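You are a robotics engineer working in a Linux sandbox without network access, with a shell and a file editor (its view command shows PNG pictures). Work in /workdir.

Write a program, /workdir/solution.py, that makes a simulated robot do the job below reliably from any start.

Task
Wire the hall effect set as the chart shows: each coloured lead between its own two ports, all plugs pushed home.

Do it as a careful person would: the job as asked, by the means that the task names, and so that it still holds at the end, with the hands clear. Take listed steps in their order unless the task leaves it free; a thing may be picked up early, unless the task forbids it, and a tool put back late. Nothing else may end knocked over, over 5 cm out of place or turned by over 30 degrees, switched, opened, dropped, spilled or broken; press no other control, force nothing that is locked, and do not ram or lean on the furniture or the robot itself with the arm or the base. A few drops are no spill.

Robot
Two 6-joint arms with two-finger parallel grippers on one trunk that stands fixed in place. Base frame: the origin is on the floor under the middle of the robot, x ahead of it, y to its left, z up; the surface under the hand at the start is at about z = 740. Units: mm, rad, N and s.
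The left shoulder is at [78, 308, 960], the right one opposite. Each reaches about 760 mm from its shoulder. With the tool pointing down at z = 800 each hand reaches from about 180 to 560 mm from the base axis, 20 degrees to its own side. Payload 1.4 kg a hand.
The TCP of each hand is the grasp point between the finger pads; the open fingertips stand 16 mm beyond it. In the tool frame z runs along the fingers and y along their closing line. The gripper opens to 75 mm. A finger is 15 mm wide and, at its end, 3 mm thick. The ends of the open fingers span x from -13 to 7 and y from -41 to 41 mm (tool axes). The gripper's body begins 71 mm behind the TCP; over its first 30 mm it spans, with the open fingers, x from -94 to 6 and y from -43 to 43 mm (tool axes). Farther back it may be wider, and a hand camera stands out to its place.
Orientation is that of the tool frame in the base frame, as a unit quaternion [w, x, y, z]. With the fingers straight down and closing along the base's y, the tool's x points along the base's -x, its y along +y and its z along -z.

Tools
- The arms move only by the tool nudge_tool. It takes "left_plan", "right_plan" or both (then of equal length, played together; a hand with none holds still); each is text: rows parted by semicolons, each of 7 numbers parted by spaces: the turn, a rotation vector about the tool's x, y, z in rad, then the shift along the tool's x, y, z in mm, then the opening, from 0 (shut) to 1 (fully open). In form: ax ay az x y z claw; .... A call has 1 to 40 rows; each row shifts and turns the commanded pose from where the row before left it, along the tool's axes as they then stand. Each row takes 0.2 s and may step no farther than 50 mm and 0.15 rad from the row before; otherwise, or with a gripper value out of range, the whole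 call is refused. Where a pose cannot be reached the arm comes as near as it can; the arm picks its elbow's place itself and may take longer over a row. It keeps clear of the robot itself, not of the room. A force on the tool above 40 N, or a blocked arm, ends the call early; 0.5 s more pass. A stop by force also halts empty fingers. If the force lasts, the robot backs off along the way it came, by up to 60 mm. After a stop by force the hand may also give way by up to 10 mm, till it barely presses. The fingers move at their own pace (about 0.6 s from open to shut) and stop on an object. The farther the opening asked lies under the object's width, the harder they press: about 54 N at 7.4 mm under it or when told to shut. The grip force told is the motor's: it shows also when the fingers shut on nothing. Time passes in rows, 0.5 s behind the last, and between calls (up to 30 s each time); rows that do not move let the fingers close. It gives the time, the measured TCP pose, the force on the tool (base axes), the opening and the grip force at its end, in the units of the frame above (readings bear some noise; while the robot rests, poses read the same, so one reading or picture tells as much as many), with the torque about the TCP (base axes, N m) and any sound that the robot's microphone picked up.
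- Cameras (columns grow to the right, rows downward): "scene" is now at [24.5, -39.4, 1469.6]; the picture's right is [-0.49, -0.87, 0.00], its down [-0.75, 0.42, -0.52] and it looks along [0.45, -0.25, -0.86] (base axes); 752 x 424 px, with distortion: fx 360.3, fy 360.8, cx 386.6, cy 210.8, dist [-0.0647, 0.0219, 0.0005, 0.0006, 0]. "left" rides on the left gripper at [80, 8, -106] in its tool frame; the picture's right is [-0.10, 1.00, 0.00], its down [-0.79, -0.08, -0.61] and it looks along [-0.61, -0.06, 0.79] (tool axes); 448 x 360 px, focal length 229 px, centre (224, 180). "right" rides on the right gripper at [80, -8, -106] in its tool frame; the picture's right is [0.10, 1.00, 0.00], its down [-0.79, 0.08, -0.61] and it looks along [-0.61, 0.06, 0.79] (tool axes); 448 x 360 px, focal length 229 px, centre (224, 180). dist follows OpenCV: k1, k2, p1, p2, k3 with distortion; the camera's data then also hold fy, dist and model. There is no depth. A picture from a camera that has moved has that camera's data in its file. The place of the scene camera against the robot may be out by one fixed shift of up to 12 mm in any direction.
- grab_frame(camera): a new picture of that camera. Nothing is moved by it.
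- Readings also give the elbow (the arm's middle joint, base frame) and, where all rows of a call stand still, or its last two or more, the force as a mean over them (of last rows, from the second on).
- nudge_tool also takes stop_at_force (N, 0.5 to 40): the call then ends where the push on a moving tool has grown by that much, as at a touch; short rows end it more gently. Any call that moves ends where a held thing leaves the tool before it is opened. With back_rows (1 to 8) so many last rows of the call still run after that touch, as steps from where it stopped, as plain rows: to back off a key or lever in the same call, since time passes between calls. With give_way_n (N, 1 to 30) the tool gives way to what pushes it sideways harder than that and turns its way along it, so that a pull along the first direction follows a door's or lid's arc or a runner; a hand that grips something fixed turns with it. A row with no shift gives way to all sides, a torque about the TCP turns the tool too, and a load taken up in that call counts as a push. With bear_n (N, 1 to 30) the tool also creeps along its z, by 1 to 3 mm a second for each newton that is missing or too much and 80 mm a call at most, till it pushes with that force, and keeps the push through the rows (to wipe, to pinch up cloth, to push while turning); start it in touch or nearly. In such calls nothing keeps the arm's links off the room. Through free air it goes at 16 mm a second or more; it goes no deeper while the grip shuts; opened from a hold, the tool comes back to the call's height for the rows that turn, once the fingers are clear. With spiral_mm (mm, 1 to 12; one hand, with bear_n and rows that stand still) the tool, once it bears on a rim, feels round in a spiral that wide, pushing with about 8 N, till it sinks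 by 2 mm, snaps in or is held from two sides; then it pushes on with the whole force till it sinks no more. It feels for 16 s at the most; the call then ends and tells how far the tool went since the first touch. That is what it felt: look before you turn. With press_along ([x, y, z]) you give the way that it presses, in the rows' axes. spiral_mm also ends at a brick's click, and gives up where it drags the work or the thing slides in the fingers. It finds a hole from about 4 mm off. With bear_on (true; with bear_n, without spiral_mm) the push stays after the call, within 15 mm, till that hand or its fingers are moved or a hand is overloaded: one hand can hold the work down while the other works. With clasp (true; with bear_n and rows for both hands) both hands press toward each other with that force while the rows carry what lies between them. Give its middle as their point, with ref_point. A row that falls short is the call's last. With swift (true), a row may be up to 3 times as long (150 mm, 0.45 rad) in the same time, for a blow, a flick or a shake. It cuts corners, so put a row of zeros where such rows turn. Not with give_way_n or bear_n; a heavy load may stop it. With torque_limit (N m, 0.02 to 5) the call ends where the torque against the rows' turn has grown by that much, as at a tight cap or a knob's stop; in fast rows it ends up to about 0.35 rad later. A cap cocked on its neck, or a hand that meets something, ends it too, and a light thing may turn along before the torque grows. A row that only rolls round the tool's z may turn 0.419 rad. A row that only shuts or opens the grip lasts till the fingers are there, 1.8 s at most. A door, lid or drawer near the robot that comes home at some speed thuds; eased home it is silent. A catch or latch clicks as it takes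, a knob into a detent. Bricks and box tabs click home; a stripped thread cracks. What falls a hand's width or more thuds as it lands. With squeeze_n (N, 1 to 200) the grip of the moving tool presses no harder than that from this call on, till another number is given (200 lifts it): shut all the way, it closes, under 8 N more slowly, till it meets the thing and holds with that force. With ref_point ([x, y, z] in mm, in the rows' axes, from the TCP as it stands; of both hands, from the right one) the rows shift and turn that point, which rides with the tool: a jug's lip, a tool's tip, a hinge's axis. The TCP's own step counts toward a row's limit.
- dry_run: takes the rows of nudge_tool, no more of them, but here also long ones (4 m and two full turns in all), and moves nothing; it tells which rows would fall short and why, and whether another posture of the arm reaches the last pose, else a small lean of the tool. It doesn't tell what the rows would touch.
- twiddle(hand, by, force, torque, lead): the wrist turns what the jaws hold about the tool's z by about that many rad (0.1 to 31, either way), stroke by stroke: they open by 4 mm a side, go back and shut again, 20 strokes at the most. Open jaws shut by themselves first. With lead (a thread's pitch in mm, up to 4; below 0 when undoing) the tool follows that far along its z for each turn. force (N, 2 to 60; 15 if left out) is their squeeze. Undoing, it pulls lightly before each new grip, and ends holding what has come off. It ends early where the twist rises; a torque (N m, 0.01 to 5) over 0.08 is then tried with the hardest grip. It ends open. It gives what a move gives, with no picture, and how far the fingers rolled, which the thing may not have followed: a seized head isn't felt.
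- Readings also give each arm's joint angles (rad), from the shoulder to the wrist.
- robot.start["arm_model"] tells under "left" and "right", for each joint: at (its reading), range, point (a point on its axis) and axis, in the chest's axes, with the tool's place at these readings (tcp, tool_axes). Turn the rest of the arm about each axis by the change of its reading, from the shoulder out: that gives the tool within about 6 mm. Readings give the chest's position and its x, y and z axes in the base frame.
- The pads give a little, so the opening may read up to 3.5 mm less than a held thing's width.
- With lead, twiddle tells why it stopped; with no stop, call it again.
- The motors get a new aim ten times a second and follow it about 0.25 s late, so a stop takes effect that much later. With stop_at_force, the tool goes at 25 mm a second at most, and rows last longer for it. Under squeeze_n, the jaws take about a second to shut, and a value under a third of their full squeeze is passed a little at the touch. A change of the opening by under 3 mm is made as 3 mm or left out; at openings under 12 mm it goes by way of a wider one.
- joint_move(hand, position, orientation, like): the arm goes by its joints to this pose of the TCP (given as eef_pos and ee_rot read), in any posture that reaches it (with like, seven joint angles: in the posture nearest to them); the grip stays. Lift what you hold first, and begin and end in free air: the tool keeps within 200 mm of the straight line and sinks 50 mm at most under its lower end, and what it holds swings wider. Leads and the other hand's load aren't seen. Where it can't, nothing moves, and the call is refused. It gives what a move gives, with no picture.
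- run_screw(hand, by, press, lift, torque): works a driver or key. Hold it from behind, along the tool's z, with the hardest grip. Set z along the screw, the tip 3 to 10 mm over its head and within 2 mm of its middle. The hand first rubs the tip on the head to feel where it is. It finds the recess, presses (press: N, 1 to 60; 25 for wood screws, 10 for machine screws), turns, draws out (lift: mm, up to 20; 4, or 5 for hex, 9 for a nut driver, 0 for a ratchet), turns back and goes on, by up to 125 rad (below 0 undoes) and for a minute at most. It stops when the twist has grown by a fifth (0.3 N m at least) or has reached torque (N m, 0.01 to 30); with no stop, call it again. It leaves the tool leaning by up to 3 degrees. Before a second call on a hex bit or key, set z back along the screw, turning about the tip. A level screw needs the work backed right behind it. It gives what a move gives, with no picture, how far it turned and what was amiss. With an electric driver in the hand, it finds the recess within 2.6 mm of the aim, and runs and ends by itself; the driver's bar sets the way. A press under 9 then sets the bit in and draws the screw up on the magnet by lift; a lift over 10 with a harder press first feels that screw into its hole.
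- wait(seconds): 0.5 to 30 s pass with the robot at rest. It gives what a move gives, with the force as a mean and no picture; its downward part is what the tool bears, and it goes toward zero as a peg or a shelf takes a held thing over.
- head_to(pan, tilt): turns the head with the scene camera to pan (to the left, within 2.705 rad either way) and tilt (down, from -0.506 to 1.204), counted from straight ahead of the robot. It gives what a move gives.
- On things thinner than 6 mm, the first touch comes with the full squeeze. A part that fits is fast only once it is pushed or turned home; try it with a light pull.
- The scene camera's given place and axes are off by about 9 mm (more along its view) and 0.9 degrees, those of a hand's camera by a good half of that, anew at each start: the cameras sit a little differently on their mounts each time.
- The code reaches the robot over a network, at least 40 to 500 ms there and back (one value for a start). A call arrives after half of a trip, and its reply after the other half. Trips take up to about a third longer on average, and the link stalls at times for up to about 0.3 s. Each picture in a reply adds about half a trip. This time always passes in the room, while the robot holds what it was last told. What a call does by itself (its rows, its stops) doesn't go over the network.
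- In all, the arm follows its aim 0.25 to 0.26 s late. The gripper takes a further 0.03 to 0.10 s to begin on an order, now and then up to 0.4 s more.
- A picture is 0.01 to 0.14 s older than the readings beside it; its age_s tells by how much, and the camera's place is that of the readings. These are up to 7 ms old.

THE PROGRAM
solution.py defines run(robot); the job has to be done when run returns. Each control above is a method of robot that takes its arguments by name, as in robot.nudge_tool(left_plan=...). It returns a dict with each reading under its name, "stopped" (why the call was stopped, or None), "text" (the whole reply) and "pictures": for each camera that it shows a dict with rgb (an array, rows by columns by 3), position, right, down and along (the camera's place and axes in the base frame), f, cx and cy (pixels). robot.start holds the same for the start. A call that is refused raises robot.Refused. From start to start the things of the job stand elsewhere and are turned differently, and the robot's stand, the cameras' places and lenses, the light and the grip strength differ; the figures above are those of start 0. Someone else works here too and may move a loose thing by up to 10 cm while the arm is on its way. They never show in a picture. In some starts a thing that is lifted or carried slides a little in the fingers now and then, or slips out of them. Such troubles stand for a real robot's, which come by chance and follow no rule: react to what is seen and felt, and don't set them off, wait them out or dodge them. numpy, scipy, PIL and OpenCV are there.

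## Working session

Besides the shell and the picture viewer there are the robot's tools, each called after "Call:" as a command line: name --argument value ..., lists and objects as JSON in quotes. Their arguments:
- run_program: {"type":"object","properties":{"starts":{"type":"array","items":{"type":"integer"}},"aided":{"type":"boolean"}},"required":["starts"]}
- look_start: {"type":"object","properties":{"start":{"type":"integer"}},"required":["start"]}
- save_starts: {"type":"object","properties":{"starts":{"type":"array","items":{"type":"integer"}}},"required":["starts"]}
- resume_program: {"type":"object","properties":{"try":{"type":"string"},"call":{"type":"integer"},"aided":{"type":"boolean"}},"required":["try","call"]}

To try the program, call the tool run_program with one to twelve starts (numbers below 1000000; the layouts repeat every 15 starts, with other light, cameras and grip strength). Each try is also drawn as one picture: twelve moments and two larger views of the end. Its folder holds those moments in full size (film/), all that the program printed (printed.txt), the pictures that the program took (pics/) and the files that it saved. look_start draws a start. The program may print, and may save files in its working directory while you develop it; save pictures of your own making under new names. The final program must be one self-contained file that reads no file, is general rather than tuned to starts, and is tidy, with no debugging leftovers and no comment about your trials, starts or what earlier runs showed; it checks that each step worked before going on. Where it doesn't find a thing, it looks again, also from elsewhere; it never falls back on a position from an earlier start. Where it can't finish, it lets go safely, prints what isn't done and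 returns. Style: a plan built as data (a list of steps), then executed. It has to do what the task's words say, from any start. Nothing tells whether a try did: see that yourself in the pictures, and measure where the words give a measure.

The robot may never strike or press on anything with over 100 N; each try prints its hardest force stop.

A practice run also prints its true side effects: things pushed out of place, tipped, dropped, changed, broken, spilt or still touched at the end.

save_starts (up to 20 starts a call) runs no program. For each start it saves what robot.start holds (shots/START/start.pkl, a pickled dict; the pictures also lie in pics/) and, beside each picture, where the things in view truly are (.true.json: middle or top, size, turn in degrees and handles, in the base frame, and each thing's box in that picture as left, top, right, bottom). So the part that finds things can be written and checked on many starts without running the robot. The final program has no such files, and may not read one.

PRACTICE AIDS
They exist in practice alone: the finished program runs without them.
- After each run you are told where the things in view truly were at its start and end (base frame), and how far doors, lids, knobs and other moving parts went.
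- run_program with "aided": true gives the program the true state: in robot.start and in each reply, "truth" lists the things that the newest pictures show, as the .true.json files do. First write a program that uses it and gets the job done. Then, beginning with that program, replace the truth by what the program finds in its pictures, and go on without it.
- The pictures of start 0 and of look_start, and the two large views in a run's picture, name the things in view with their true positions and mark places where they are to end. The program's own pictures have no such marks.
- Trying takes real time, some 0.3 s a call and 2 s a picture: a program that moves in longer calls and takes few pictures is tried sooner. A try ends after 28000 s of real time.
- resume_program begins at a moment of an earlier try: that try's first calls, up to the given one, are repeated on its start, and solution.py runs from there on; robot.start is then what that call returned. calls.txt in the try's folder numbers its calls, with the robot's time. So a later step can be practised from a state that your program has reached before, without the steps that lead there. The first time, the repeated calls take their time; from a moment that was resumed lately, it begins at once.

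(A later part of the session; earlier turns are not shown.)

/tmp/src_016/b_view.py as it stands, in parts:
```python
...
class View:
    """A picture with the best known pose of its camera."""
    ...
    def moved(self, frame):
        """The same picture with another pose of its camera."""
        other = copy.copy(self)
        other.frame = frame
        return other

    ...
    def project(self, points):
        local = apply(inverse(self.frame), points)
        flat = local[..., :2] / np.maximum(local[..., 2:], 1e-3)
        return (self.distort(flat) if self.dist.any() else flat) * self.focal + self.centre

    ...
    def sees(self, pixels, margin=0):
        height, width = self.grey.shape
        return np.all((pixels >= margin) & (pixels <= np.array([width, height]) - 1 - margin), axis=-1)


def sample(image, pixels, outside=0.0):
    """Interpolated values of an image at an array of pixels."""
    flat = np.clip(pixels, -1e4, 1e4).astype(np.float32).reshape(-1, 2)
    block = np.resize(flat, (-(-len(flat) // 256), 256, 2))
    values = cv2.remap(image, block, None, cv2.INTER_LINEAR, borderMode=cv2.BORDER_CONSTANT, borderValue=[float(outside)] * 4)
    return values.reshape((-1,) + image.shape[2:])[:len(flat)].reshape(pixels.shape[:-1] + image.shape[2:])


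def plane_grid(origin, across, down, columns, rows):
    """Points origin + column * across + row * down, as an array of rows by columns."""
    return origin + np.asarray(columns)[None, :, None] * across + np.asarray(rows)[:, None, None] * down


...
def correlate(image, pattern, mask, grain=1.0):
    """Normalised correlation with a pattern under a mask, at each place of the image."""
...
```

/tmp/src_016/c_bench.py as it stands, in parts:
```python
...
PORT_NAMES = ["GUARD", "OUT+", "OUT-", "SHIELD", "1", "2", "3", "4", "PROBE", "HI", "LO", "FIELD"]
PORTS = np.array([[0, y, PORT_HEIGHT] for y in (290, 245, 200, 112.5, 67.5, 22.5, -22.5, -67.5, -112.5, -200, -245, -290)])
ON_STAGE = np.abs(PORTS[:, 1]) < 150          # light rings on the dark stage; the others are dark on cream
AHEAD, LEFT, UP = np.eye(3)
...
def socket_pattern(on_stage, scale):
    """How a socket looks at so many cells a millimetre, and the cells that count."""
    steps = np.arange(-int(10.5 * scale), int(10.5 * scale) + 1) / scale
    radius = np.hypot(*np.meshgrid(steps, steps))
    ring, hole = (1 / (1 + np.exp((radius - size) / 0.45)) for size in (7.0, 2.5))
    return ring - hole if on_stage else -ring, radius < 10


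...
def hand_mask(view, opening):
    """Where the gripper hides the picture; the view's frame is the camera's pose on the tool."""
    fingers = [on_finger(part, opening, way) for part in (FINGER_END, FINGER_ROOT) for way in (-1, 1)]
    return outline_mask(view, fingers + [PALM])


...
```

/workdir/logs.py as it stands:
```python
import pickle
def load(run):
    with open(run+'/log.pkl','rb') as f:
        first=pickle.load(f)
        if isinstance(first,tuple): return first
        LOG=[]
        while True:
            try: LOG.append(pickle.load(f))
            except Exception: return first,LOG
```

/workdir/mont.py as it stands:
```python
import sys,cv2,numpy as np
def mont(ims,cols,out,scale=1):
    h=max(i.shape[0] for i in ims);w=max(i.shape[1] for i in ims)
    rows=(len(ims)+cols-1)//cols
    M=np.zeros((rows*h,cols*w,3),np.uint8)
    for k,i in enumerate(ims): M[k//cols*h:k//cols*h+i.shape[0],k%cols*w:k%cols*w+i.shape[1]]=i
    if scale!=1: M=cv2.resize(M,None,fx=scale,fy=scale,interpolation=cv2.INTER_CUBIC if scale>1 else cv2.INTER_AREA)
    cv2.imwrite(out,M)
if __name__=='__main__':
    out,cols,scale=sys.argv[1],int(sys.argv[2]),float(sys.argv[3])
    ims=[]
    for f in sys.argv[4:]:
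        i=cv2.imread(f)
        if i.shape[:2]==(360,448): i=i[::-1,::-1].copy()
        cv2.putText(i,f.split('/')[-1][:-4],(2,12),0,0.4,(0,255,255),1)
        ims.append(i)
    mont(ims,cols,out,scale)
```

View /workdir/runs/016_start2/film.png

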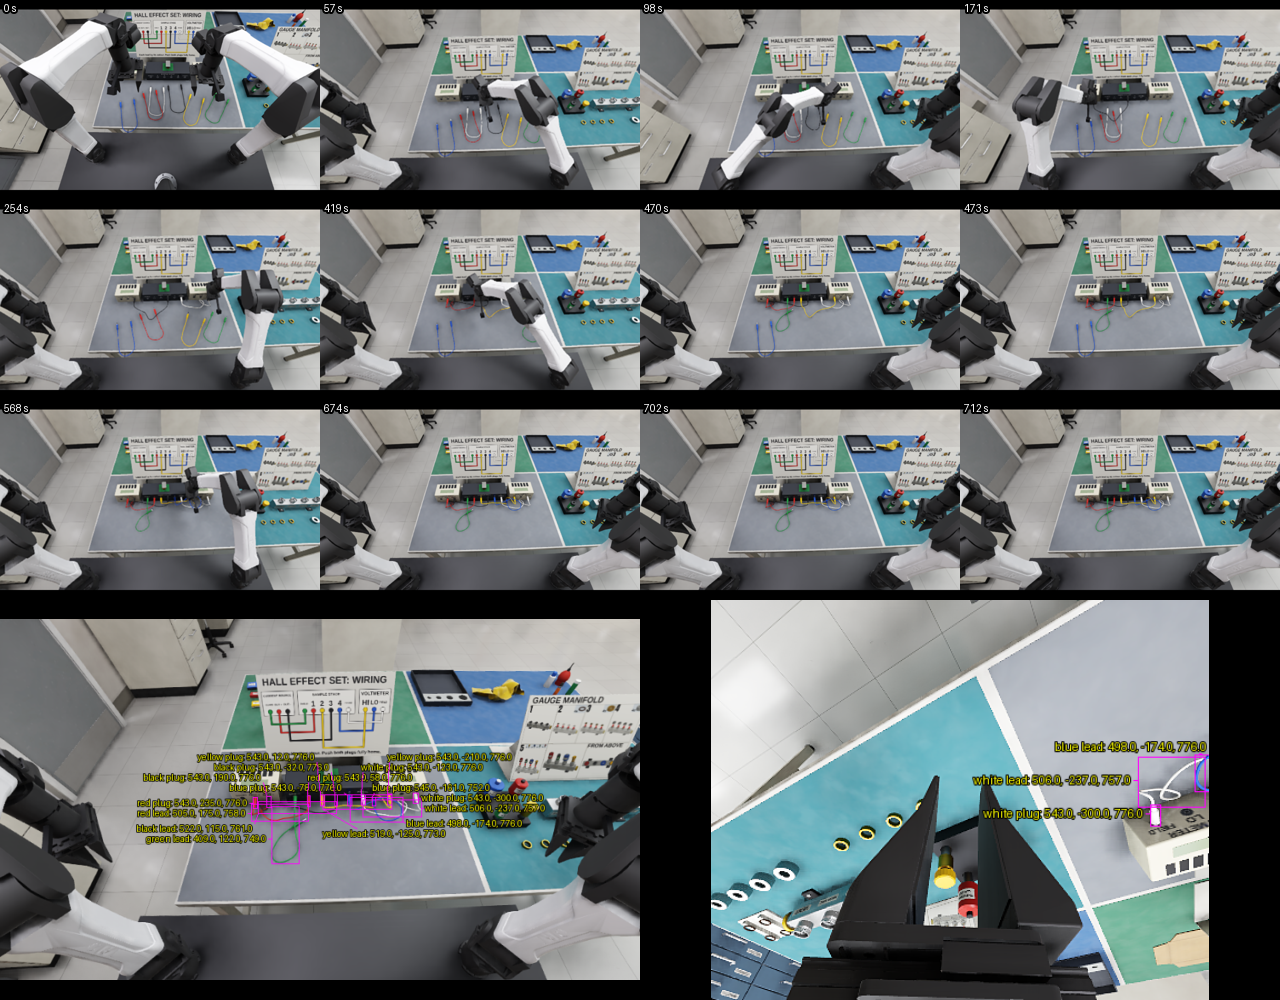

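```bash
cd /workdir && cat runs/016_start2/printed.txt | cut -c1-220 | grep -v '^ *$' | head -130; cat sc.py; cat lib.py
```

```text
['black', 'white', 'red', 'yellow', 'green', 'blue']
[51 #46] pick right black plug at -70, -4, turned 6 tilt 0.5 back False cost 0.9
[65 #54] insert 6
    try 3 roll 0.0 touch [-3.4  0.2 -0.5] ([527.0, -32.0, 775.0], -89.0, 88) 3:-3.9 11:-4.3 miss
    try 3 roll 0.0 touch [-0.1 -0.7  1.4] ([530.0, -33.0, 776.0], -90.0, 89) 3:-0.5 11:5.7 IN
    home 14:11.8!b 
[92 #74] pick left black plug at -60, -88, turned 6 tilt 0.7 back False cost 2.3
black lead: the black plug at -60, -88, turned 6 is not there
[102 #79] pick left black plug at -60, -88, turned 6 tilt 0.7 back False cost 7.3
black lead: the black plug at -60, -88, turned 6 is not there
[112 #84] pick left black plug at -60, -88, turned 6 tilt 0.7 back False cost 12.3
black lead: the black plug at -60, -88, turned 6 is not there
[123 #89] pick left black plug at -60, -88, turned 6 tilt 0.7 back False cost 17.3
black lead: the black plug at -60, -88, turned 6 is not there
[133 #94] pick left black plug at -60, -88, turned 6 tilt 0.7 back False cost 22.3
black lead: the black plug at -60, -88, turned 6 is not there
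[143 #99] pick left black plug at -60, -88, turned 6 tilt 0.7 back False cost 27.3
[157 #107] insert 2
    try OUT- roll -0.0 touch [-1.3  0.9 -2.3] ([527.0, 190.0, 772.0], -90.0, 89) 3:-2.0 11:-2.5 miss
    try OUT- roll -0.0 touch [2.  0.5 1.6] ([531.0, 190.0, 776.0], -90.0, 90) 3:2.7 11:6.6 IN
    home 14:13.4!b 
[184 #128] pick left white plug at -81, 113, turned -1 tilt 0.5 back False cost 8.8
[197 #136] lift_out [-90.53 -51.63 465.  ]
[206 #138] insert 8
    try PROBE roll -0.55 touch [1.5 0.4 1.2] ([529.0, -123.0, 776.0], -90.0, 89) 3:3.1 11:9.1 IN
    home 14:15.0!b 
[228 #152] pick right white plug at -131, -36, turned 77 tilt 0.5 back False cost 1.1
[241 #160] insert 11
    try FIELD roll 0.0 touch [ 1.7 -0.1  1.7] ([530.0, -300.0, 776.0], -90.0, 89) 3:2.4 11:6.6 IN
    home 14:10.1b 17:15.1!b 
[266 #177] pick right red plug at -87, 67, turned 17 tilt 0.5 back False cost 0.9
[280 #185] lift_out [-88.5    3.88 465.  ]
[288 #187] insert 4
    try 1 roll 0.4 touch [-0.5  0.8  0.4] ([528.0, 59.0, 776.0], -90.0, 90) 3:1.0 11:8.0 IN
    home 14:10.7b 17:15.2!b 
[313 #203] pick left red plug at -144, -14, turned -86 tilt 0.5 back False cost 2.4
[326 #211] insert 1
    try OUT+ roll -0.0 touch [-0.9 -3.8 -1.4] ([525.0, 230.0, 773.0], -90.0, 89) 3:-0.1 11:-0.6 miss
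    try OUT+ roll -0.0 touch [ 1.7 -0.4  0.6] ([528.0, 234.0, 775.0], -90.0, 90) 3:3.7 11:4.7 13W:11.2b IN
    home 14:11.3b 17:15.4!b 
[365 #235] pick right yellow plug at -131, -139, turned -21 tilt 0.5 back False cost 1.1
[376 #243] insert 9
    try HI roll 0.0 touch [ 1.  -0.2  1.5] ([530.0, -210.0, 776.0], -90.0, 89) 3:1.5 11:6.8 IN
    home 14:12.8!b 
[395 #257] pick right yellow plug at -162, -262, turned -43 tilt 0.6 back False cost 3.7
[407 #265] insert 5
    try 2 roll 0.0 touch [2.  0.2 3.5] ([530.0, 13.0, 777.0], -91.0, 89) 3:3.1 11:6.8 IN
    home 14:13.8!b 
[427 #280] pick right green plug at -167, -372, turned -33 tilt 0.5 back False cost 0.9
[438 #288] lift_out [-89.31  50.7  465.  ]
[449 #290] insert 3
    try SHIELD roll 0.55 touch [-1.7  1.2  0.3]  3:-1.8 11:8.3 IN
    home 14:13.4!b 
green lead: no hand can take a green plug
green lead: no hand can take a green plug
green lead: no hand can take a green plug
green lead: no hand can take a green plug
green lead: no hand can take a green plug
green lead: no hand can take a green plug
green lead: no hand can take a green plug
[470 #312] pick left blue plug at -173, 212, turned 13 tilt 0.5 back False cost 1.0
[484 #320] lift_out [-110.3 -124.7  465. ]
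[495 #322] insert 7
    try 4 roll -0.4 touch [-0.5 -0.9  0.9] ([528.0, -79.0, 776.0], -90.0, 89) 3:2.8 11:8.9 IN
    home 14:10.3b 17:14.0!b 
[520 #338] pick right blue plug at -138, -38, turned -50 tilt 0.5 back False cost 5.6
blue lead: the fingers closed to 2.6 mm on the blue plug at -135, -42, turned -48
[536 #348] pick right blue plug at -115, -65, turned -53 tilt 0.5 back False cost 3.0
[548 #356] insert 10
    try LO roll 0.0 touch [-1.5 73.8  8. ] ([527.0, -179.0, 784.0], -82.0, 90) 3:10.5 11:11.7 IN
    389 stopped in row 8 (right hand): the force on the tool passed its limit at 40 N (the readings are from
    405 stopped in row 8 (right hand): the force on the tool passed its limit at 40 N (the readings are from
    home 14:12.0b 17:12.2b 20:12.6b 22:13.2b 24:18.8b 26:18.2b 14:24.9b 17:24.1b 20:24.3b 22:24.7b 24:25.3b 26:24.9b 14:24.8b 17:24.2b 20:24.6b 22:25.0b 24:25.0b 26:24.7b UNSEATED
green lead: no hand can take a green plug
[655 #417] pick left green plug at -91, 105, turned -53 tilt 0.7 back False cost 6.3
green lead: the green plug at -83, 95, turned -57 cannot be taken as it lies
[664 #422] pick left green plug at -91, 105, turned -53 tilt 0.7 back False cost 11.3
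green lead: the green plug at -83, 97, turned -55 cannot be taken as it lies
[674 #427] pick left green plug at -91, 105, turned -53 tilt 0.7 back False cost 16.3
green lead: the green plug at -84, 97, turned -57 cannot be taken as it lies
[683 #432] pick left green plug at -91, 105, turned -53 tilt 0.7 back False cost 21.3
green lead: the green plug at -84, 96, turned -57 cannot be taken as it lies
[692 #437] pick left green plug at -91, 105, turned -53 tilt 0.7 back False cost 26.3
green lead: the green plug at -83, 96, turned -55 cannot be taken as it lies
green lead: no hand can take a green plug
[701 #443] pick left green plug at -91, 105, turned -53 tilt 0.7 back False cost 31.3
green lead: the green plug at -87, 101, turned -55 cannot be taken as it lies
FILLED 11 seen 10 unseated {10}
# sc.py RUN lo hi [cols] : scene pictures (cropped to the bench) between two calls
from lib import *
st,LOG=load(sys.argv[1]); lo,hi=int(sys.argv[2]),int(sys.argv[3]); cols=int(sys.argv[4]) if len(sys.argv)>4 else 2
ims=[];bench=None;last=None
for l in LOG:
    if l['kind']=='pic' and l['cam']=='scene':
        v=View(l['pic'])
        if bench is None: bench,_=find_bench(v)
        if not lo<=l['call']<=hi: continue
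        if last is not None and l['call']-last<4: last=l['call']; continue
        last=l['call']
        p=v.project(apply(bench,grid([-340,30],[-430,430],[0,60])))
        x0,y0=np.maximum(p.min(0),0).astype(int); x1,y1=p.max(0).astype(int)
        im=cv2.resize(bgr(v.rgb[y0:y1,x0:x1]),(760,int(760*(y1-y0)/(min(x1,752)-x0))),interpolation=cv2.INTER_CUBIC)
        cv2.putText(im,str(l['call']),(2,14),0,.5,(0,255,255),1); ims.append(im)
mont(ims[:8],cols,'v/a.png'); print(len(ims))
import glob,pickle,json,sys,os
for _f in sorted(glob.glob('/workdir/src/*.py')): exec(compile(open(_f).read(),_f,'exec'))
from mont import mont
np.set_printoptions(suppress=True,linewidth=200,precision=2)
def bgr(a): return np.clip(a[:,:,::-1],0,255).astype(np.uint8).copy()
from logs import load
```

```bash
cd /workdir && grep -v '^ *$' runs/016_start6/printed.txt | cut -c1-200 | sed -n 1,200p | grep -n -B12 -A14 '280 stopped'; grep -v '^ *$' runs/016_start8/printed.txt | cut -c1-200 | grep -n -B14 -A8 'cannot reach'; cat an7.py; cat logs.py
```

```text
30-    home 14:9.9b 17:10.7b 20:14.6!b 
31-[318 #218] pick left red plug at -92, 209, turned -24 tilt 0.5 back False cost 11.7
32-[329 #226] lift_out [-88.42   5.94 465.  ]
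33-[338 #228] insert 1
34-    try OUT+ roll -0.0 touch [1.  0.2 1.6] ([479.0, 135.0, 776.0], -90.0, 89) 3:0.0 11:7.5 IN
35-    home 14:14.5!b 
36-[357 #242] pick left red plug at -121, 55, turned -42 tilt 0.5 back False cost 3.1
37-[368 #250] insert 4
38-    try 1 roll -0.0 touch [ 1.3 -0.7  1.2] ([478.0, -43.0, 775.0], 90.0, 90) 3:2.5 11:4.7 13W:10.8b IN
39-    home 14:11.2b 17:11.6b 20:15.0!b 
40-[402 #271] pick right yellow plug at -124, -266, turned -5 tilt 0.5 back False cost 11.5
41-[412 #279] lift_out [-81.8   32.01 465.  ]
42:    280 stopped in row 6 (right hand): the force on the tool passed its limit at 50 N (the readings are from
43-yellow lead: right arm: stopped in row 6 (right hand): the force on the tool passed its limit at 50 N (the readings are from after the stop); the commanded pose is now the measured one
44-[415 #281] set_down right yellow plug at -133, 15, turned 0 tilt 0.5006305706952495 back False cost 0.3
45-    282 stopped in row 8 (right hand): the force on the tool passed its limit at 49 N (the readings are from
46-    284 heard: thud
47-[422 #288] pick right yellow plug at -91, -224, turned 17 tilt 0.5 back False cost 0.9
48-[433 #296] lift_out [-81.86  32.   465.  ]
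49-[442 #298] insert 9
50-    try HI roll 0.0 touch [ 3.1 -0.   1.7] ([480.0, -310.0, 776.0], -90.0, 90) 3:3.6 11:7.8 IN
51-    home 14:10.9b 17:12.0b 20:14.9!b 
52-[469 #316] pick right yellow plug at -148, -11, turned 54 tilt 0.5 back False cost 0.9
53-[480 #324] insert 5
54-    try 2 roll 0.0 touch [ 3.  -0.1  1.9] ([479.0, -88.0, 776.0], -90.0, 90) 3:4.8 11:10.0 IN
55-    home 14:16.5!b 
56-[500 #339] pick left blue plug at -84, 398, turned -34 tilt 0.5 back False cost 2.3
73-    try FIELD roll 0.0 touch [3.4 0.4 2.1] ([513.0, -350.0, 780.0], -43.0, 101) 3:16.5 11:17.2 IN
74-    393 stopped in row 9 (right hand): the force on the tool passed its limit at 40 N (the readings are from
75-    407 stopped in row 8 (right hand): the force on the tool passed its limit at 40 N (the readings are from
76-    home 14:15.9b 17:15.8b 20:15.9b 22:16.1b 24:16.1b 26:16.1b 14:24.3b 17:23.2b 20:23.5b 22:23.9b 24:24.0b 26:24.0b 14:23.8b 17:23.9b 20:24.1b 22:24.2b 24:23.9b 26:24.4b UNSEATED
77-[633 #422] pick left yellow plug at -136, 50, turned -157 tilt 0.5 back True cost 6.7
78-[656 #430] lift_out [-128.12  -85.13  465.  ]
79-    431 heard: thud
80-[666 #432] set_down left yellow plug at -199, -30, turned 26 tilt 0.5 back True cost 7.8
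81-[684 #440] pick right yellow plug at -86, -60, turned -2 tilt 0.5 back False cost 4.1
82-[696 #448] insert 9
83-    try HI roll 0.0 touch [1.1 1.2 0.1] ([527.0, -259.0, 772.0], 91.0, 89) 3:0.6 11:0.2 miss
84-    try HI roll 0.0 touch [2.2 0.1 3. ] ([528.0, -260.0, 775.0], 90.0, 90) 3:4.2 11:10.4 IN
85-    home 14:15.8!b 
86-[723 #468] pick right yellow plug at -174, -76, turned 125 tilt 0.5 back False cost 3.0
87:yellow lead: right arm cannot reach [-169.  -87.   32.]
88-[736 #473] pick right yellow plug at -174, -76, turned 126 tilt 0.4 back False cost 8.5
89-[749 #481] insert 5
90-    try 2 roll 0.4 touch [ 2.7 -0.3  1.4] ([530.0, -38.0, 777.0], 91.0, 89) 3:3.6 11:10.0 IN
91-    home 14:14.3!b 
92-red lead: no hand can take a red plug
93-red lead: no hand can take a red plug
94-red lead: no hand can take a red plug
95-red lead: no hand can take a red plug
from lib import *
for run in sorted(glob.glob(sys.argv[1]+'*')):
    st,LOG=load(run); C=[l for l in LOG if l['kind']=='call' and l['name']=='nudge_tool']
    for k,l in enumerate(C):
        s=l['reply'].get('stopped') or ''
        if 'force' in s and ('row 1 ' in s or 'row 2 ' in s):
            side='left' if 'left_plan' in l['kw'] else 'right'
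            print(run[-7:],l['call'],side)
            for m in C[k-2:k+1]: r=m['reply']; print('    ',m['call'],r[side+'_force'],r[side+'_moment'],r[side+'_eef_pos'],r[side+'_grip_width'],r[side+'_gripper_force'],m['kw'][side+'_plan'][-9:])
import pickle
def load(run):
    with open(run+'/log.pkl','rb') as f:
        first=pickle.load(f)
        if isinstance(first,tuple): return first
        LOG=[]
        while True:
            try: LOG.append(pickle.load(f))
            except Exception: return first,LOG
```

```bash
cd /workdir && cat > an9.py <<'E'
# an9.py RUN lo hi : replies between two calls
from lib import *
st,LOG=load(sys.argv[1]); lo,hi=int(sys.argv[2]),int(sys.argv[3])
for l in LOG:
    if l['kind']=='call' and lo<=l['call']<=hi and l['name'] in('nudge_tool','joint_move'):
        r=l['reply']; side=l['kw'].get('hand') or ('left' if 'left_plan' in l['kw'] else 'right')
        n=len(l['kw'].get(side+'_plan','').split(';'))
        print(l['call'],l['name'][:5],side,n,r[side+'_eef_pos'],'F',r[side+'_force'],'w',r[side+'_grip_width'],(r.get('stopped') or '')[:50],[x for x in r['text'].splitlines() if x.startswith('heard')])
E
python3 an9.py runs/016_start6 270 288; python3 sc.py runs/016_start6 265 290; python3 an8.py 016_6:274 016_6:278 2>&1 | tail -3; cat an8.py
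```

```text
272 nudge right 11 [367.1, -373.2, 804.5] F [0.7, 0.7, 3.3] w 23.5  []
274 nudge right 5 [371.4, -379.6, 770.9] F [0.6, 0.4, 4.3] w 23.5  []
275 nudge right 4 [372.4, -380.9, 758.4] F [0.4, 0.5, 4.4] w 23.5  []
276 nudge right 2 [371.6, -380.8, 757.8] F [-2.2, 0.5, 10.0] w 23.5  []
277 nudge right 2 [371.7, -380.8, 757.8] F [-2.0, -0.3, 10.8] w 9.9  []
279 nudge right 4 [373.0, -382.4, 782.1] F [-0.3, 0.2, -6.8] w 9.7  []
280 nudge right 28 [394.3, -381.9, 858.3] F [5.5, 2.4, -4.5] w 9.7 stopped in row 6 (right hand): the force on the to []
281 joint right 1 [394.9, -381.5, 856.4] F [3.8, -1.6, -6.6] w 9.7  []
282 nudge right 13 [404.3, -323.2, 834.1] F [10.2, -2.1, -6.9] w 9.7 stopped in row 8 (right hand): the force on the to []
283 joint right 1 [404.5, -326.9, 833.9] F [1.1, -2.9, -2.0] w 9.7  []
284 nudge right 2 [404.5, -326.4, 834.0] F [1.4, -1.5, -0.3] w 21.6  ['heard: thud']
285 nudge right 11 [231.2, -487.1, 983.1] F [-5.4, 5.2, -4.0] w 21.6  []
2
# an8.py run:call ... : crops of the held plug
from lib import *
ims=[];cache={}
for a in sys.argv[1:]:
    run,call=a.split(':'); run='runs/'+run.replace('_','_start')
    if run not in cache: cache={run:load(run)}
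    st,LOG=cache[run]
    l=next(l for l in LOG if l['kind']=='pic' and 'held' in l and l['call']>=int(call))
    v=View(l['pic'],l['mount']); c=v.project(l['held'][:3,3]); x0,y0=int(c[0])-45,int(c[1])-85
    im=np.clip(v.rgb[y0:y0+135,x0:x0+90]/255,0,1)**0.6*255
    im=cv2.resize(bgr(im),None,fx=3,fy=3,interpolation=cv2.INTER_CUBIC)
    for al in (-25,-15,15,31):
        p=(v.project(apply(l['held'],[al,0,0]))-[x0,y0]+.5)*3-.5; cv2.circle(im,tuple(np.round(p).astype(int)),2,(255,0,255),-1)
    im=im[::-1,::-1].copy(); cv2.putText(im,f"{a} {l['call']} {l['true'] and l['true'][1:]}",(2,12),0,.42,(0,255,255),1); ims.append(im)
mont(ims,6,'v/a.png')
```

View /workdir/v/a.png

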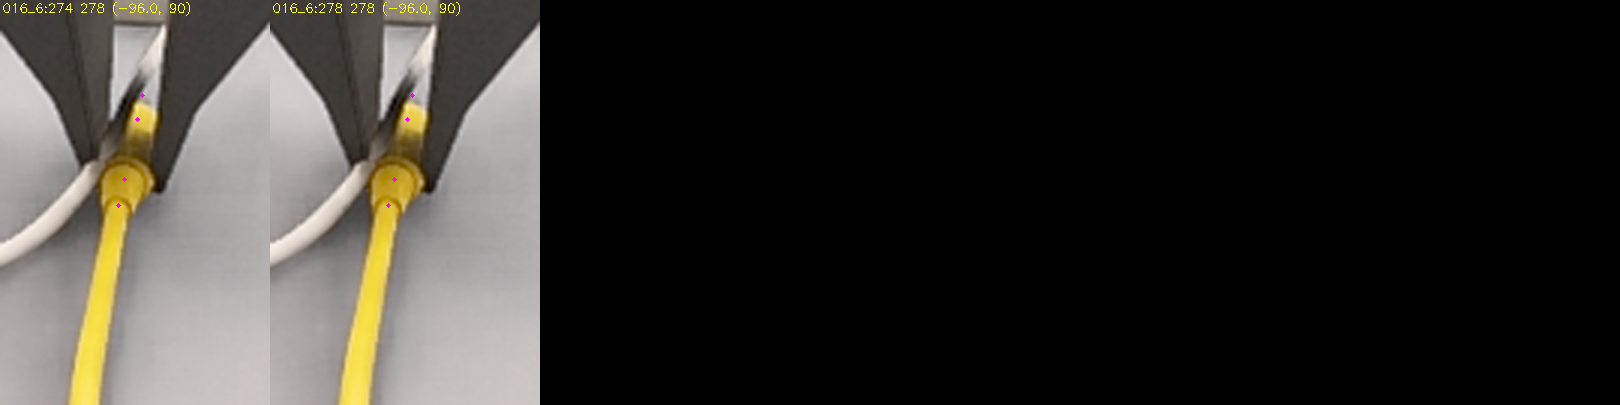

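```bash
cd /workdir && cp v/a.png v/b.png; python3 sc.py runs/016_start6 265 290; cp v/a.png v/c.png; cp v/b.png v/a.png
```

```text
2
```

View /workdir/v/c.png

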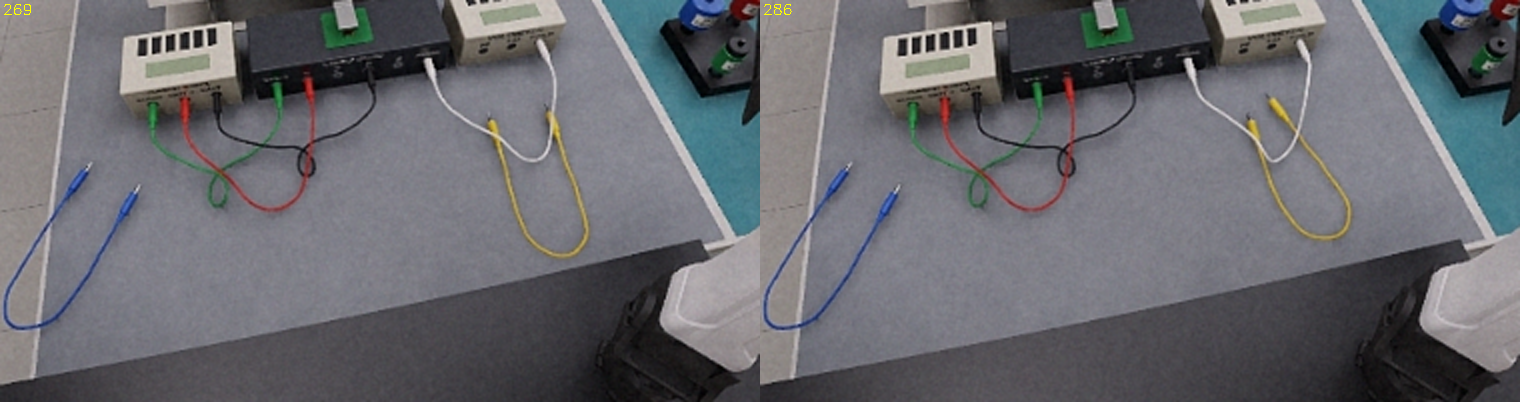

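```bash
cd /workdir && grep -h -B1 '    home' runs/016_*/printed.txt runs/014_*/printed.txt | grep -v '^--' | paste - - | awk '{n=0; for(i=1;i<=NF;i++) if($i=="home") n=NF-i; if(n>=4) print}' | sed 's/   */ /g' | cut -c1-330; echo; for r in runs/016_*; do echo $r $(grep -h '    home' $r/printed.txt | grep -o '[0-9]*:[0-9.]*!' | cut -d: -f1 | tr '\n' ' '); done; echo; grep -h 'miss$' runs/016_*/printed.txt | grep -o ' 3:[-0-9.]*' | cut -d: -f2 | sort -n | tr '\n' ' '; echo;  grep -h 'IN$' runs/016_*/printed.txt | grep -o ' 3:[-0-9.]*' | cut -d: -f2 | sort -n | tr '\n' ' '
```

```text
 try LO roll 0.0 touch [ 3.9 -0.7 1.7] ([476.0, -356.0, 775.0], -90.0, 88) 3:8.2 11:12.8 IN	 home 14:14.8b 17:15.6b 20:15.7b 22:16.1b 24:18.4b 26:18.5b 14:18.4b 17:18.5!b 
 360 stopped in row 8 (left hand): the force on the tool passed its limit at 40 N (the readings are from 	 home 14:16.4b 17:16.5b 20:17.3b 22:18.0b 24:18.2b 26:18.2b 14:23.3b 17:23.2b 20:23.1b 22:24.1b 24:23.4b 26:23.7b 14:23.6b 17:23.9b 20:24.1b 22:24.9b 24:24.4b 26:24.5b UNSEATED
 try 2 roll 0.0 touch [ 2.5 0.1 -2. ] ([475.0, -88.0, 775.0], -92.0, 96) 3:3.7 11:7.5 IN	 home 14:11.1b 17:12.9b 20:13.5b 22:14.3b 24:14.7b 26:15.4b 14:14.0b 17:13.9b 20:18.3!b 
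 301 stopped in row 8 (right hand): the force on the tool passed its limit at 40 N (the readings are from	 home 14:-1.6b 17:-1.3b 20:-1.2b 22:-1.2b 24:-0.9b 26:-0.8b 14:-0.6b 17:0.2b 20:4.1!b 
 405 stopped in row 8 (right hand): the force on the tool passed its limit at 40 N (the readings are from	 home 14:12.0b 17:12.2b 20:12.6b 22:13.2b 24:18.8b 26:18.2b 14:24.9b 17:24.1b 20:24.3b 22:24.7b 24:25.3b 26:24.9b 14:24.8b 17:24.2b 20:24.6b 22:25.0b 24:25.0b 26:24.7b UNSEATED
 try GUARD roll -0.0 touch [ 0.5 -1.8 -0.5] 3:2.9 11:4.6 13W:10.8b IN	 home 14:11.0b 17:11.3b 20:11.7b 22:14.3!b 
 try LO roll 0.0 touch [0.4 1. 0.5] ([528.0, -254.0, 776.0], 90.0, 90) 3:0.4 11:3.2 IN	 home 14:9.0b 17:9.5b 20:10.0b 22:10.0b 24:12.9!b 
 try FIELD roll 0.0 touch [2.3 0.2 1.8] ([478.0, -350.0, 777.0], 90.0, 90) 3:3.5 11:4.7 13W:11.4b IN	 home 14:11.7b 17:11.9b 20:12.2b 22:16.3!b 
 try 2 roll 0.0 touch [ 1.4 1.5 -0. ] ([477.0, -35.0, 776.0], -90.0, 89) 3:3.4 11:9.3 IN	 home 14:10.9b 17:11.9b 20:12.3b 22:15.9!b 
 try PROBE roll 0.0 touch [ 1.8 -0.4 2.5] ([529.0, -223.0, 778.0], -91.0, 84) 3:2.9 11:3.4 13W:10.3b IN	 home 14:10.7b 17:11.1b 20:11.3b 22:13.5!b 
 try FIELD roll 0.0 touch [ 2.1 -0. 1.9] ([530.0, -400.0, 776.0], -90.0, 90) 3:2.1 11:3.2 13W:9.8b IN	 home 14:10.2b 17:10.1b 20:10.7b 22:14.3!b 
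 try LO roll 0.0 touch [ 0.4 -0.1 1.6] ([529.0, -356.0, 776.0], 90.0, 90) 3:2.1 11:2.9 13W:9.5b IN	 home 14:9.9b 17:10.2b 20:10.3b 22:14.3!b 
 try GUARD roll -0.0 touch [1.8 0.1 2. ] 3:1.2 11:2.8 13W:10.1b IN	 home 14:10.6b 17:10.8b 20:11.7b 22:14.1!b 
 167 stopped in row 7 (left hand): the force on the tool passed its limit at 40 N (the readings are from 	 home 14:13.3b 17:14.2b 20:13.7b 22:13.7b 24:13.4b 26:13.7b 14:13.2!b 
 407 stopped in row 8 (right hand): the force on the tool passed its limit at 40 N (the readings are from	 home 14:15.9b 17:15.8b 20:15.9b 22:16.1b 24:16.1b 26:16.1b 14:24.3b 17:23.2b 20:23.5b 22:23.9b 24:24.0b 26:24.0b 14:23.8b 17:23.9b 20:24.1b 22:24.2b 24:23.9b 26:24.4b UNSEATED
 try LO roll 0.0 touch [-2. 0.7 1.9] ([528.0, -355.0, 776.0], 72.0, 87) 3:-1.9 11:1.2 IN	 home 14:6.7b 17:7.7b 20:7.6b 22:8.3b 24:8.3b 26:8.9b 14:7.8b 17:8.1b 20:8.1b 22:8.1b 24:8.4b 26:8.4b 14:7.9b 17:7.9b 20:7.7b 22:8.2b 24:8.1b 26:8.2b UNSEATED

runs/016_start10 14 17 17 17 14 14 17 14 20
runs/016_start11 17 14 17 20 17 14 20 14 14 17 14
runs/016_start2 14 14 14 17 17 17 14 14 14 17
runs/016_start3 20 20 20 14 14 22 14 14 17 14 14 24
runs/016_start4 14 14 14 20 14 17 17 20 14 22 22 14
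runs/016_start5 14 17 20 14 22 22 17 17 17 22 20 14
runs/016_start6 20 14 14 20 20 20 14 20 20 14 14 20
runs/016_start7 20 17 14 22 20 17 14 14 17 20 17 20
runs/016_start8 20 14 14 14 14 14 14 14 14 14
runs/016_start9 14 14 17 14 14 17 14 14 14 20

-5.6 -5.6 -5.6 -5.5 -5.2 -5.0 -4.6 -3.9 -3.7 -3.6 -3.5 -3.5 -3.4 -3.3 -3.2 -3.1 -3.0 -2.5 -2.3 -2.1 -2.1 -2.0 -2.0 -2.0 -2.0 -2.0 -1.9 -1.9 -1.9 -1.8 -1.8 -1.8 -1.8 -1.8 -1.8 -1.7 -1.6 -1.6 -1.5 -1.4 -1.4 -1.4 -1.3 -1.2 -1.2 -1.1 -1.0 -0.9 -0.8 -0.8 -0.7 -0.5 -0.5 -0.3 -0.1 -0.1 0.1 0.3 0.5 0.6 0.7 2.1 2.1 2.3 2.3 2.4 2.5 2.5 2.6 2.6 2.7 2.7 2.7 2.7 2.8 2.8 3.0 3.0 3.1 3.2 3.5 3.6 3.7 3.8 5.1 5.2 5.2 5.2 5.2 5.2 5.2 5.2 5.3 5.3 5.3 5.3 5.3 5.5 5.5 5.5 5.5 5.5 5.6 5.6 5.9 7.2 7.3 7.3 7.4 7.4 7.5 7.5 7.5 7.6 7.6 7.6 7.7 7.7 7.8 
-9.8 -9.7 -8.0 -1.9 -1.8 -1.3 -0.8 -0.7 -0.7 -0.7 -0.5 -0.5 0.0 0.1 0.4 0.4 0.4 0.4 0.8 1.0 1.1 1.1 1.1 1.2 1.4 1.4 1.5 1.7 1.7 1.7 1.8 2.0 2.1 2.1 2.1 2.1 2.2 2.2 2.2 2.3 2.4 2.4 2.5 2.5 2.6 2.6 2.7 2.7 2.7 2.7 2.7 2.7 2.8 2.8 2.8 2.9 2.9 2.9 2.9 3.0 3.1 3.1 3.1 3.1 3.1 3.3 3.3 3.3 3.3 3.4 3.5 3.5 3.5 3.6 3.6 3.6 3.7 3.7 3.7 3.8 3.8 3.8 3.9 4.0 4.0 4.1 4.1 4.2 4.3 4.4 4.4 4.4 4.5 4.5 4.5 4.6 4.6 4.6 4.6 4.8 4.8 4.9 5.1 5.1 5.2 5.3 5.4 5.4 5.6 5.6 6.1 8.2 10.5 16.5 
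```

```bash
cd /workdir && for r in runs/016_*; do grep -v '^ *$' $r/printed.txt | grep -B3 -A3 -E ' 3:-[89]\.[0-9] .*IN$' | cut -c1-220 | sed "s/^/${r: -2} /"; done; grep -v '^ *$' runs/016_start10/printed.txt | grep -B8 -A3 UNSEATED | cut -c1-200;  grep -v '^ *$' runs/016_start9/printed.txt | grep -B4 -A3 UNSEATED | cut -c1-200; cat an6.py
```

```text
10 [445 #297] set_down left green plug at -125, 300, turned 0 tilt 0.5006417387688356 back False cost 0.2
10 [456 #305] pick left green plug at -130, 307, turned 51 tilt 0.5 back False cost 13.0
10 [467 #313] insert 0
10     try GUARD roll -0.0 touch [-9.8  1.2 -6.6]  3:-9.8 11:16.3 IN
10     330 stopped in row 9 (left hand): the force on the tool passed its limit at 40 N (the readings are from 
10     344 stopped in row 8 (left hand): the force on the tool passed its limit at 40 N (the readings are from 
10     360 stopped in row 8 (left hand): the force on the tool passed its limit at 40 N (the readings are from 
11 [440 #267] set_down right black plug at -132, 150, turned 0 tilt 0.498488081066566 back False cost 0.4
11 [453 #275] pick right black plug at -137, 153, turned 48 tilt 0.5 back False cost 2.6
11 [469 #283] insert 6
11     try 3 roll 0.0 touch [-11.7  -1.5  -5. ] ([516.0, -134.0, 771.0], -89.0, 87) 3:-9.7 11:-6.8b IN
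11     301 stopped in row 8 (right hand): the force on the tool passed its limit at 40 N (the readings are from
11     home 14:-1.6b 17:-1.3b 20:-1.2b 22:-1.2b 24:-0.9b 26:-0.8b 14:-0.6b 17:0.2b 20:4.1!b 
11 black lead: no hand can take a black plug
11 --
11     home 14:9.7b 17:12.7!b 
11 [691 #406] pick left green plug at -108, 112, turned -33 tilt 0.5 back False cost 3.9
11 [706 #414] insert 0
11     try GUARD roll -0.0 touch [-8.3  0.2 -0.4]  3:-8.0 11:-0.7 IN
11     home 14:6.5!b 
11 black lead: no hand can take a black plug
11 black lead: no hand can take a black plug
green lead: the green plug does not go into port GUARD
[445 #297] set_down left green plug at -125, 300, turned 0 tilt 0.5006417387688356 back False cost 0.2
[456 #305] pick left green plug at -130, 307, turned 51 tilt 0.5 back False cost 13.0
[467 #313] insert 0
    try GUARD roll -0.0 touch [-9.8  1.2 -6.6]  3:-9.8 11:16.3 IN
    330 stopped in row 9 (left hand): the force on the tool passed its limit at 40 N (the readings are from 
    344 stopped in row 8 (left hand): the force on the tool passed its limit at 40 N (the readings are from 
    360 stopped in row 8 (left hand): the force on the tool passed its limit at 40 N (the readings are from 
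    home 14:16.4b 17:16.5b 20:17.3b 22:18.0b 24:18.2b 26:18.2b 14:23.3b 17:23.2b 20:23.1b 22:24.1b 24:23.4b 26:23.7b 14:23.6b 17:23.9b 20:24.1b 22:24.9b 24:24.4b 26:24.5b UNSEATED
[571 #374] pick right yellow plug at -163, -257, turned -33 tilt 0.5 back False cost 1.8
[582 #382] lift_out [-71.98 -31.91 465.  ]
[591 #384] insert 9
    try LO roll 0.0 touch [-3.  -3.5  0.1] ([527.0, -360.0, 775.0], 70.0, 86) 3:-3.0 11:-3.8 miss
    try LO roll 0.0 touch [-2.9 -1.5 -0.4] ([527.0, -358.0, 774.0], 71.0, 86) 3:-3.2 11:-4.1 miss
    try LO roll 0.0 touch [-3.4 -1.2 -0.7] ([527.0, -357.0, 774.0], 71.0, 86) 3:-3.1 11:-4.6b miss
    try LO roll 0.0 touch [-2.   0.7  1.9] ([528.0, -355.0, 776.0], 72.0, 87) 3:-1.9 11:1.2 IN
    home 14:6.7b 17:7.7b 20:7.6b 22:8.3b 24:8.3b 26:8.9b 14:7.8b 17:8.1b 20:8.1b 22:8.1b 24:8.4b 26:8.4b 14:7.9b 17:7.9b 20:7.7b 22:8.2b 24:8.1b 26:8.2b UNSEATED
[913 #527] pick right green plug at -134, -326, turned -10 tilt 0.5 back False cost 2.0
[928 #535] lift_out [-91.99  46.67 465.  ]
[939 #537] insert 3
# history of true plug places near the ports
from lib import *
st,LOG=load(sys.argv[1]); colour=sys.argv[2]; y=float(sys.argv[3])
last=None
for l in LOG:
    T=l.get('truth') or l.get('reply',{}).get('truth') or []
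    for t in T:
        if t['name']==colour+' plug' and abs(t['centre'][1]-y)<6 and t['centre'][2]>765:
            s=(t['centre'],t['yaw'],t.get('tilt'))
            h=[x for x in l.get('reply',{}).get('text','').splitlines() if x.startswith('heard')]
            if s!=last or h: print(l['call'],s,h,l.get('reply',{}).get('left_grip_width'),l.get('reply',{}).get('right_grip_width'))
            last=s
```

```bash
cd /workdir && cat > tf.py <<'E'
# tf.py RUNS : socket scores at filled and at open ports
from lib import *
import collections
def score(view,port,hidden):
    steps=np.arange(-42,43)/3
    pixels=view.project(plane_grid(PORTS[port],-LEFT,-UP,steps,steps)); rim=pixels[18:67:4,18:67:4]
    if not view.sees(rim).all() or sample(hidden,rim,1.0).mean()>0.04: return None
    return correlate(sample(view.grey,pixels),*socket_pattern(ON_STAGE[port],3),grain=4.0)[33:52,33:52].max()
F=collections.defaultdict(list);O=collections.defaultdict(list)
for run in sorted(glob.glob('runs/'+sys.argv[1]+'_*')):
    st,LOG=load(run)
    for l in LOG:
        if l['kind']=='pic' and 'frame' in l and l['call']>45 and len(l['sockets'])>=1:
            v=View(l['pic'],l['frame']); hid=hand_mask(v.moved(l['mount']),l['width']); op=l['args'][0][0]
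            for p in range(12):
                d=PORTS[p]-l['frame'][:3,3]
                if abs(d[1])>0.7*d[0]: continue
                s=score(v,p,hid)
                if s is not None: (O if p in op else F)[p].append(round(float(s),2))
for p in range(12): print(PORT_NAMES[p].ljust(7),'filled',len(F[p]),sorted(F[p])[-6:],'open',len(O[p]),np.percentile(O[p],[5,15,50]) if O[p] else '')
E
python3 tf.py 016
```

```text
GUARD   filled 14 [0.37, 0.42, 0.47, 0.5, 0.51, 0.52] open 26 [0.89 0.9  0.93]
OUT+    filled 15 [0.4, 0.41, 0.42, 0.45, 0.46, 0.5] open 21 [0.88 0.89 0.92]
OUT-    filled 21 [0.71, 0.71, 0.72, 0.73, 0.74, 0.76] open 38 [0.89 0.91 0.93]
SHIELD  filled 25 [0.51, 0.55, 0.56, 0.57, 0.61, 0.61] open 40 [0.91 0.91 0.93]
1       filled 36 [0.53, 0.54, 0.54, 0.57, 0.65, 0.66] open 40 [0.89 0.91 0.93]
2       filled 19 [0.57, 0.58, 0.59, 0.59, 0.6, 0.6] open 70 [0.91 0.92 0.93]
3       filled 60 [0.53, 0.54, 0.57, 0.57, 0.6, 0.63] open 38 [0.91 0.92 0.93]
4       filled 14 [0.53, 0.55, 0.58, 0.59, 0.6, 0.62] open 60 [0.91 0.91 0.93]
PROBE   filled 33 [0.57, 0.57, 0.6, 0.63, 0.66, 0.73] open 48 [0.91 0.92 0.93]
HI      filled 8 [0.02, 0.11, 0.13, 0.14, 0.25, 0.32] open 58 [0.87 0.88 0.92]
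LO      filled 9 [0.37, 0.38, 0.46, 0.48, 0.48, 0.49] open 49 [0.87 0.88 0.92]
FIELD   filled 20 [0.1, 0.1, 0.11, 0.11, 0.11, 0.14] open 19 [0.88 0.9  0.93]
```

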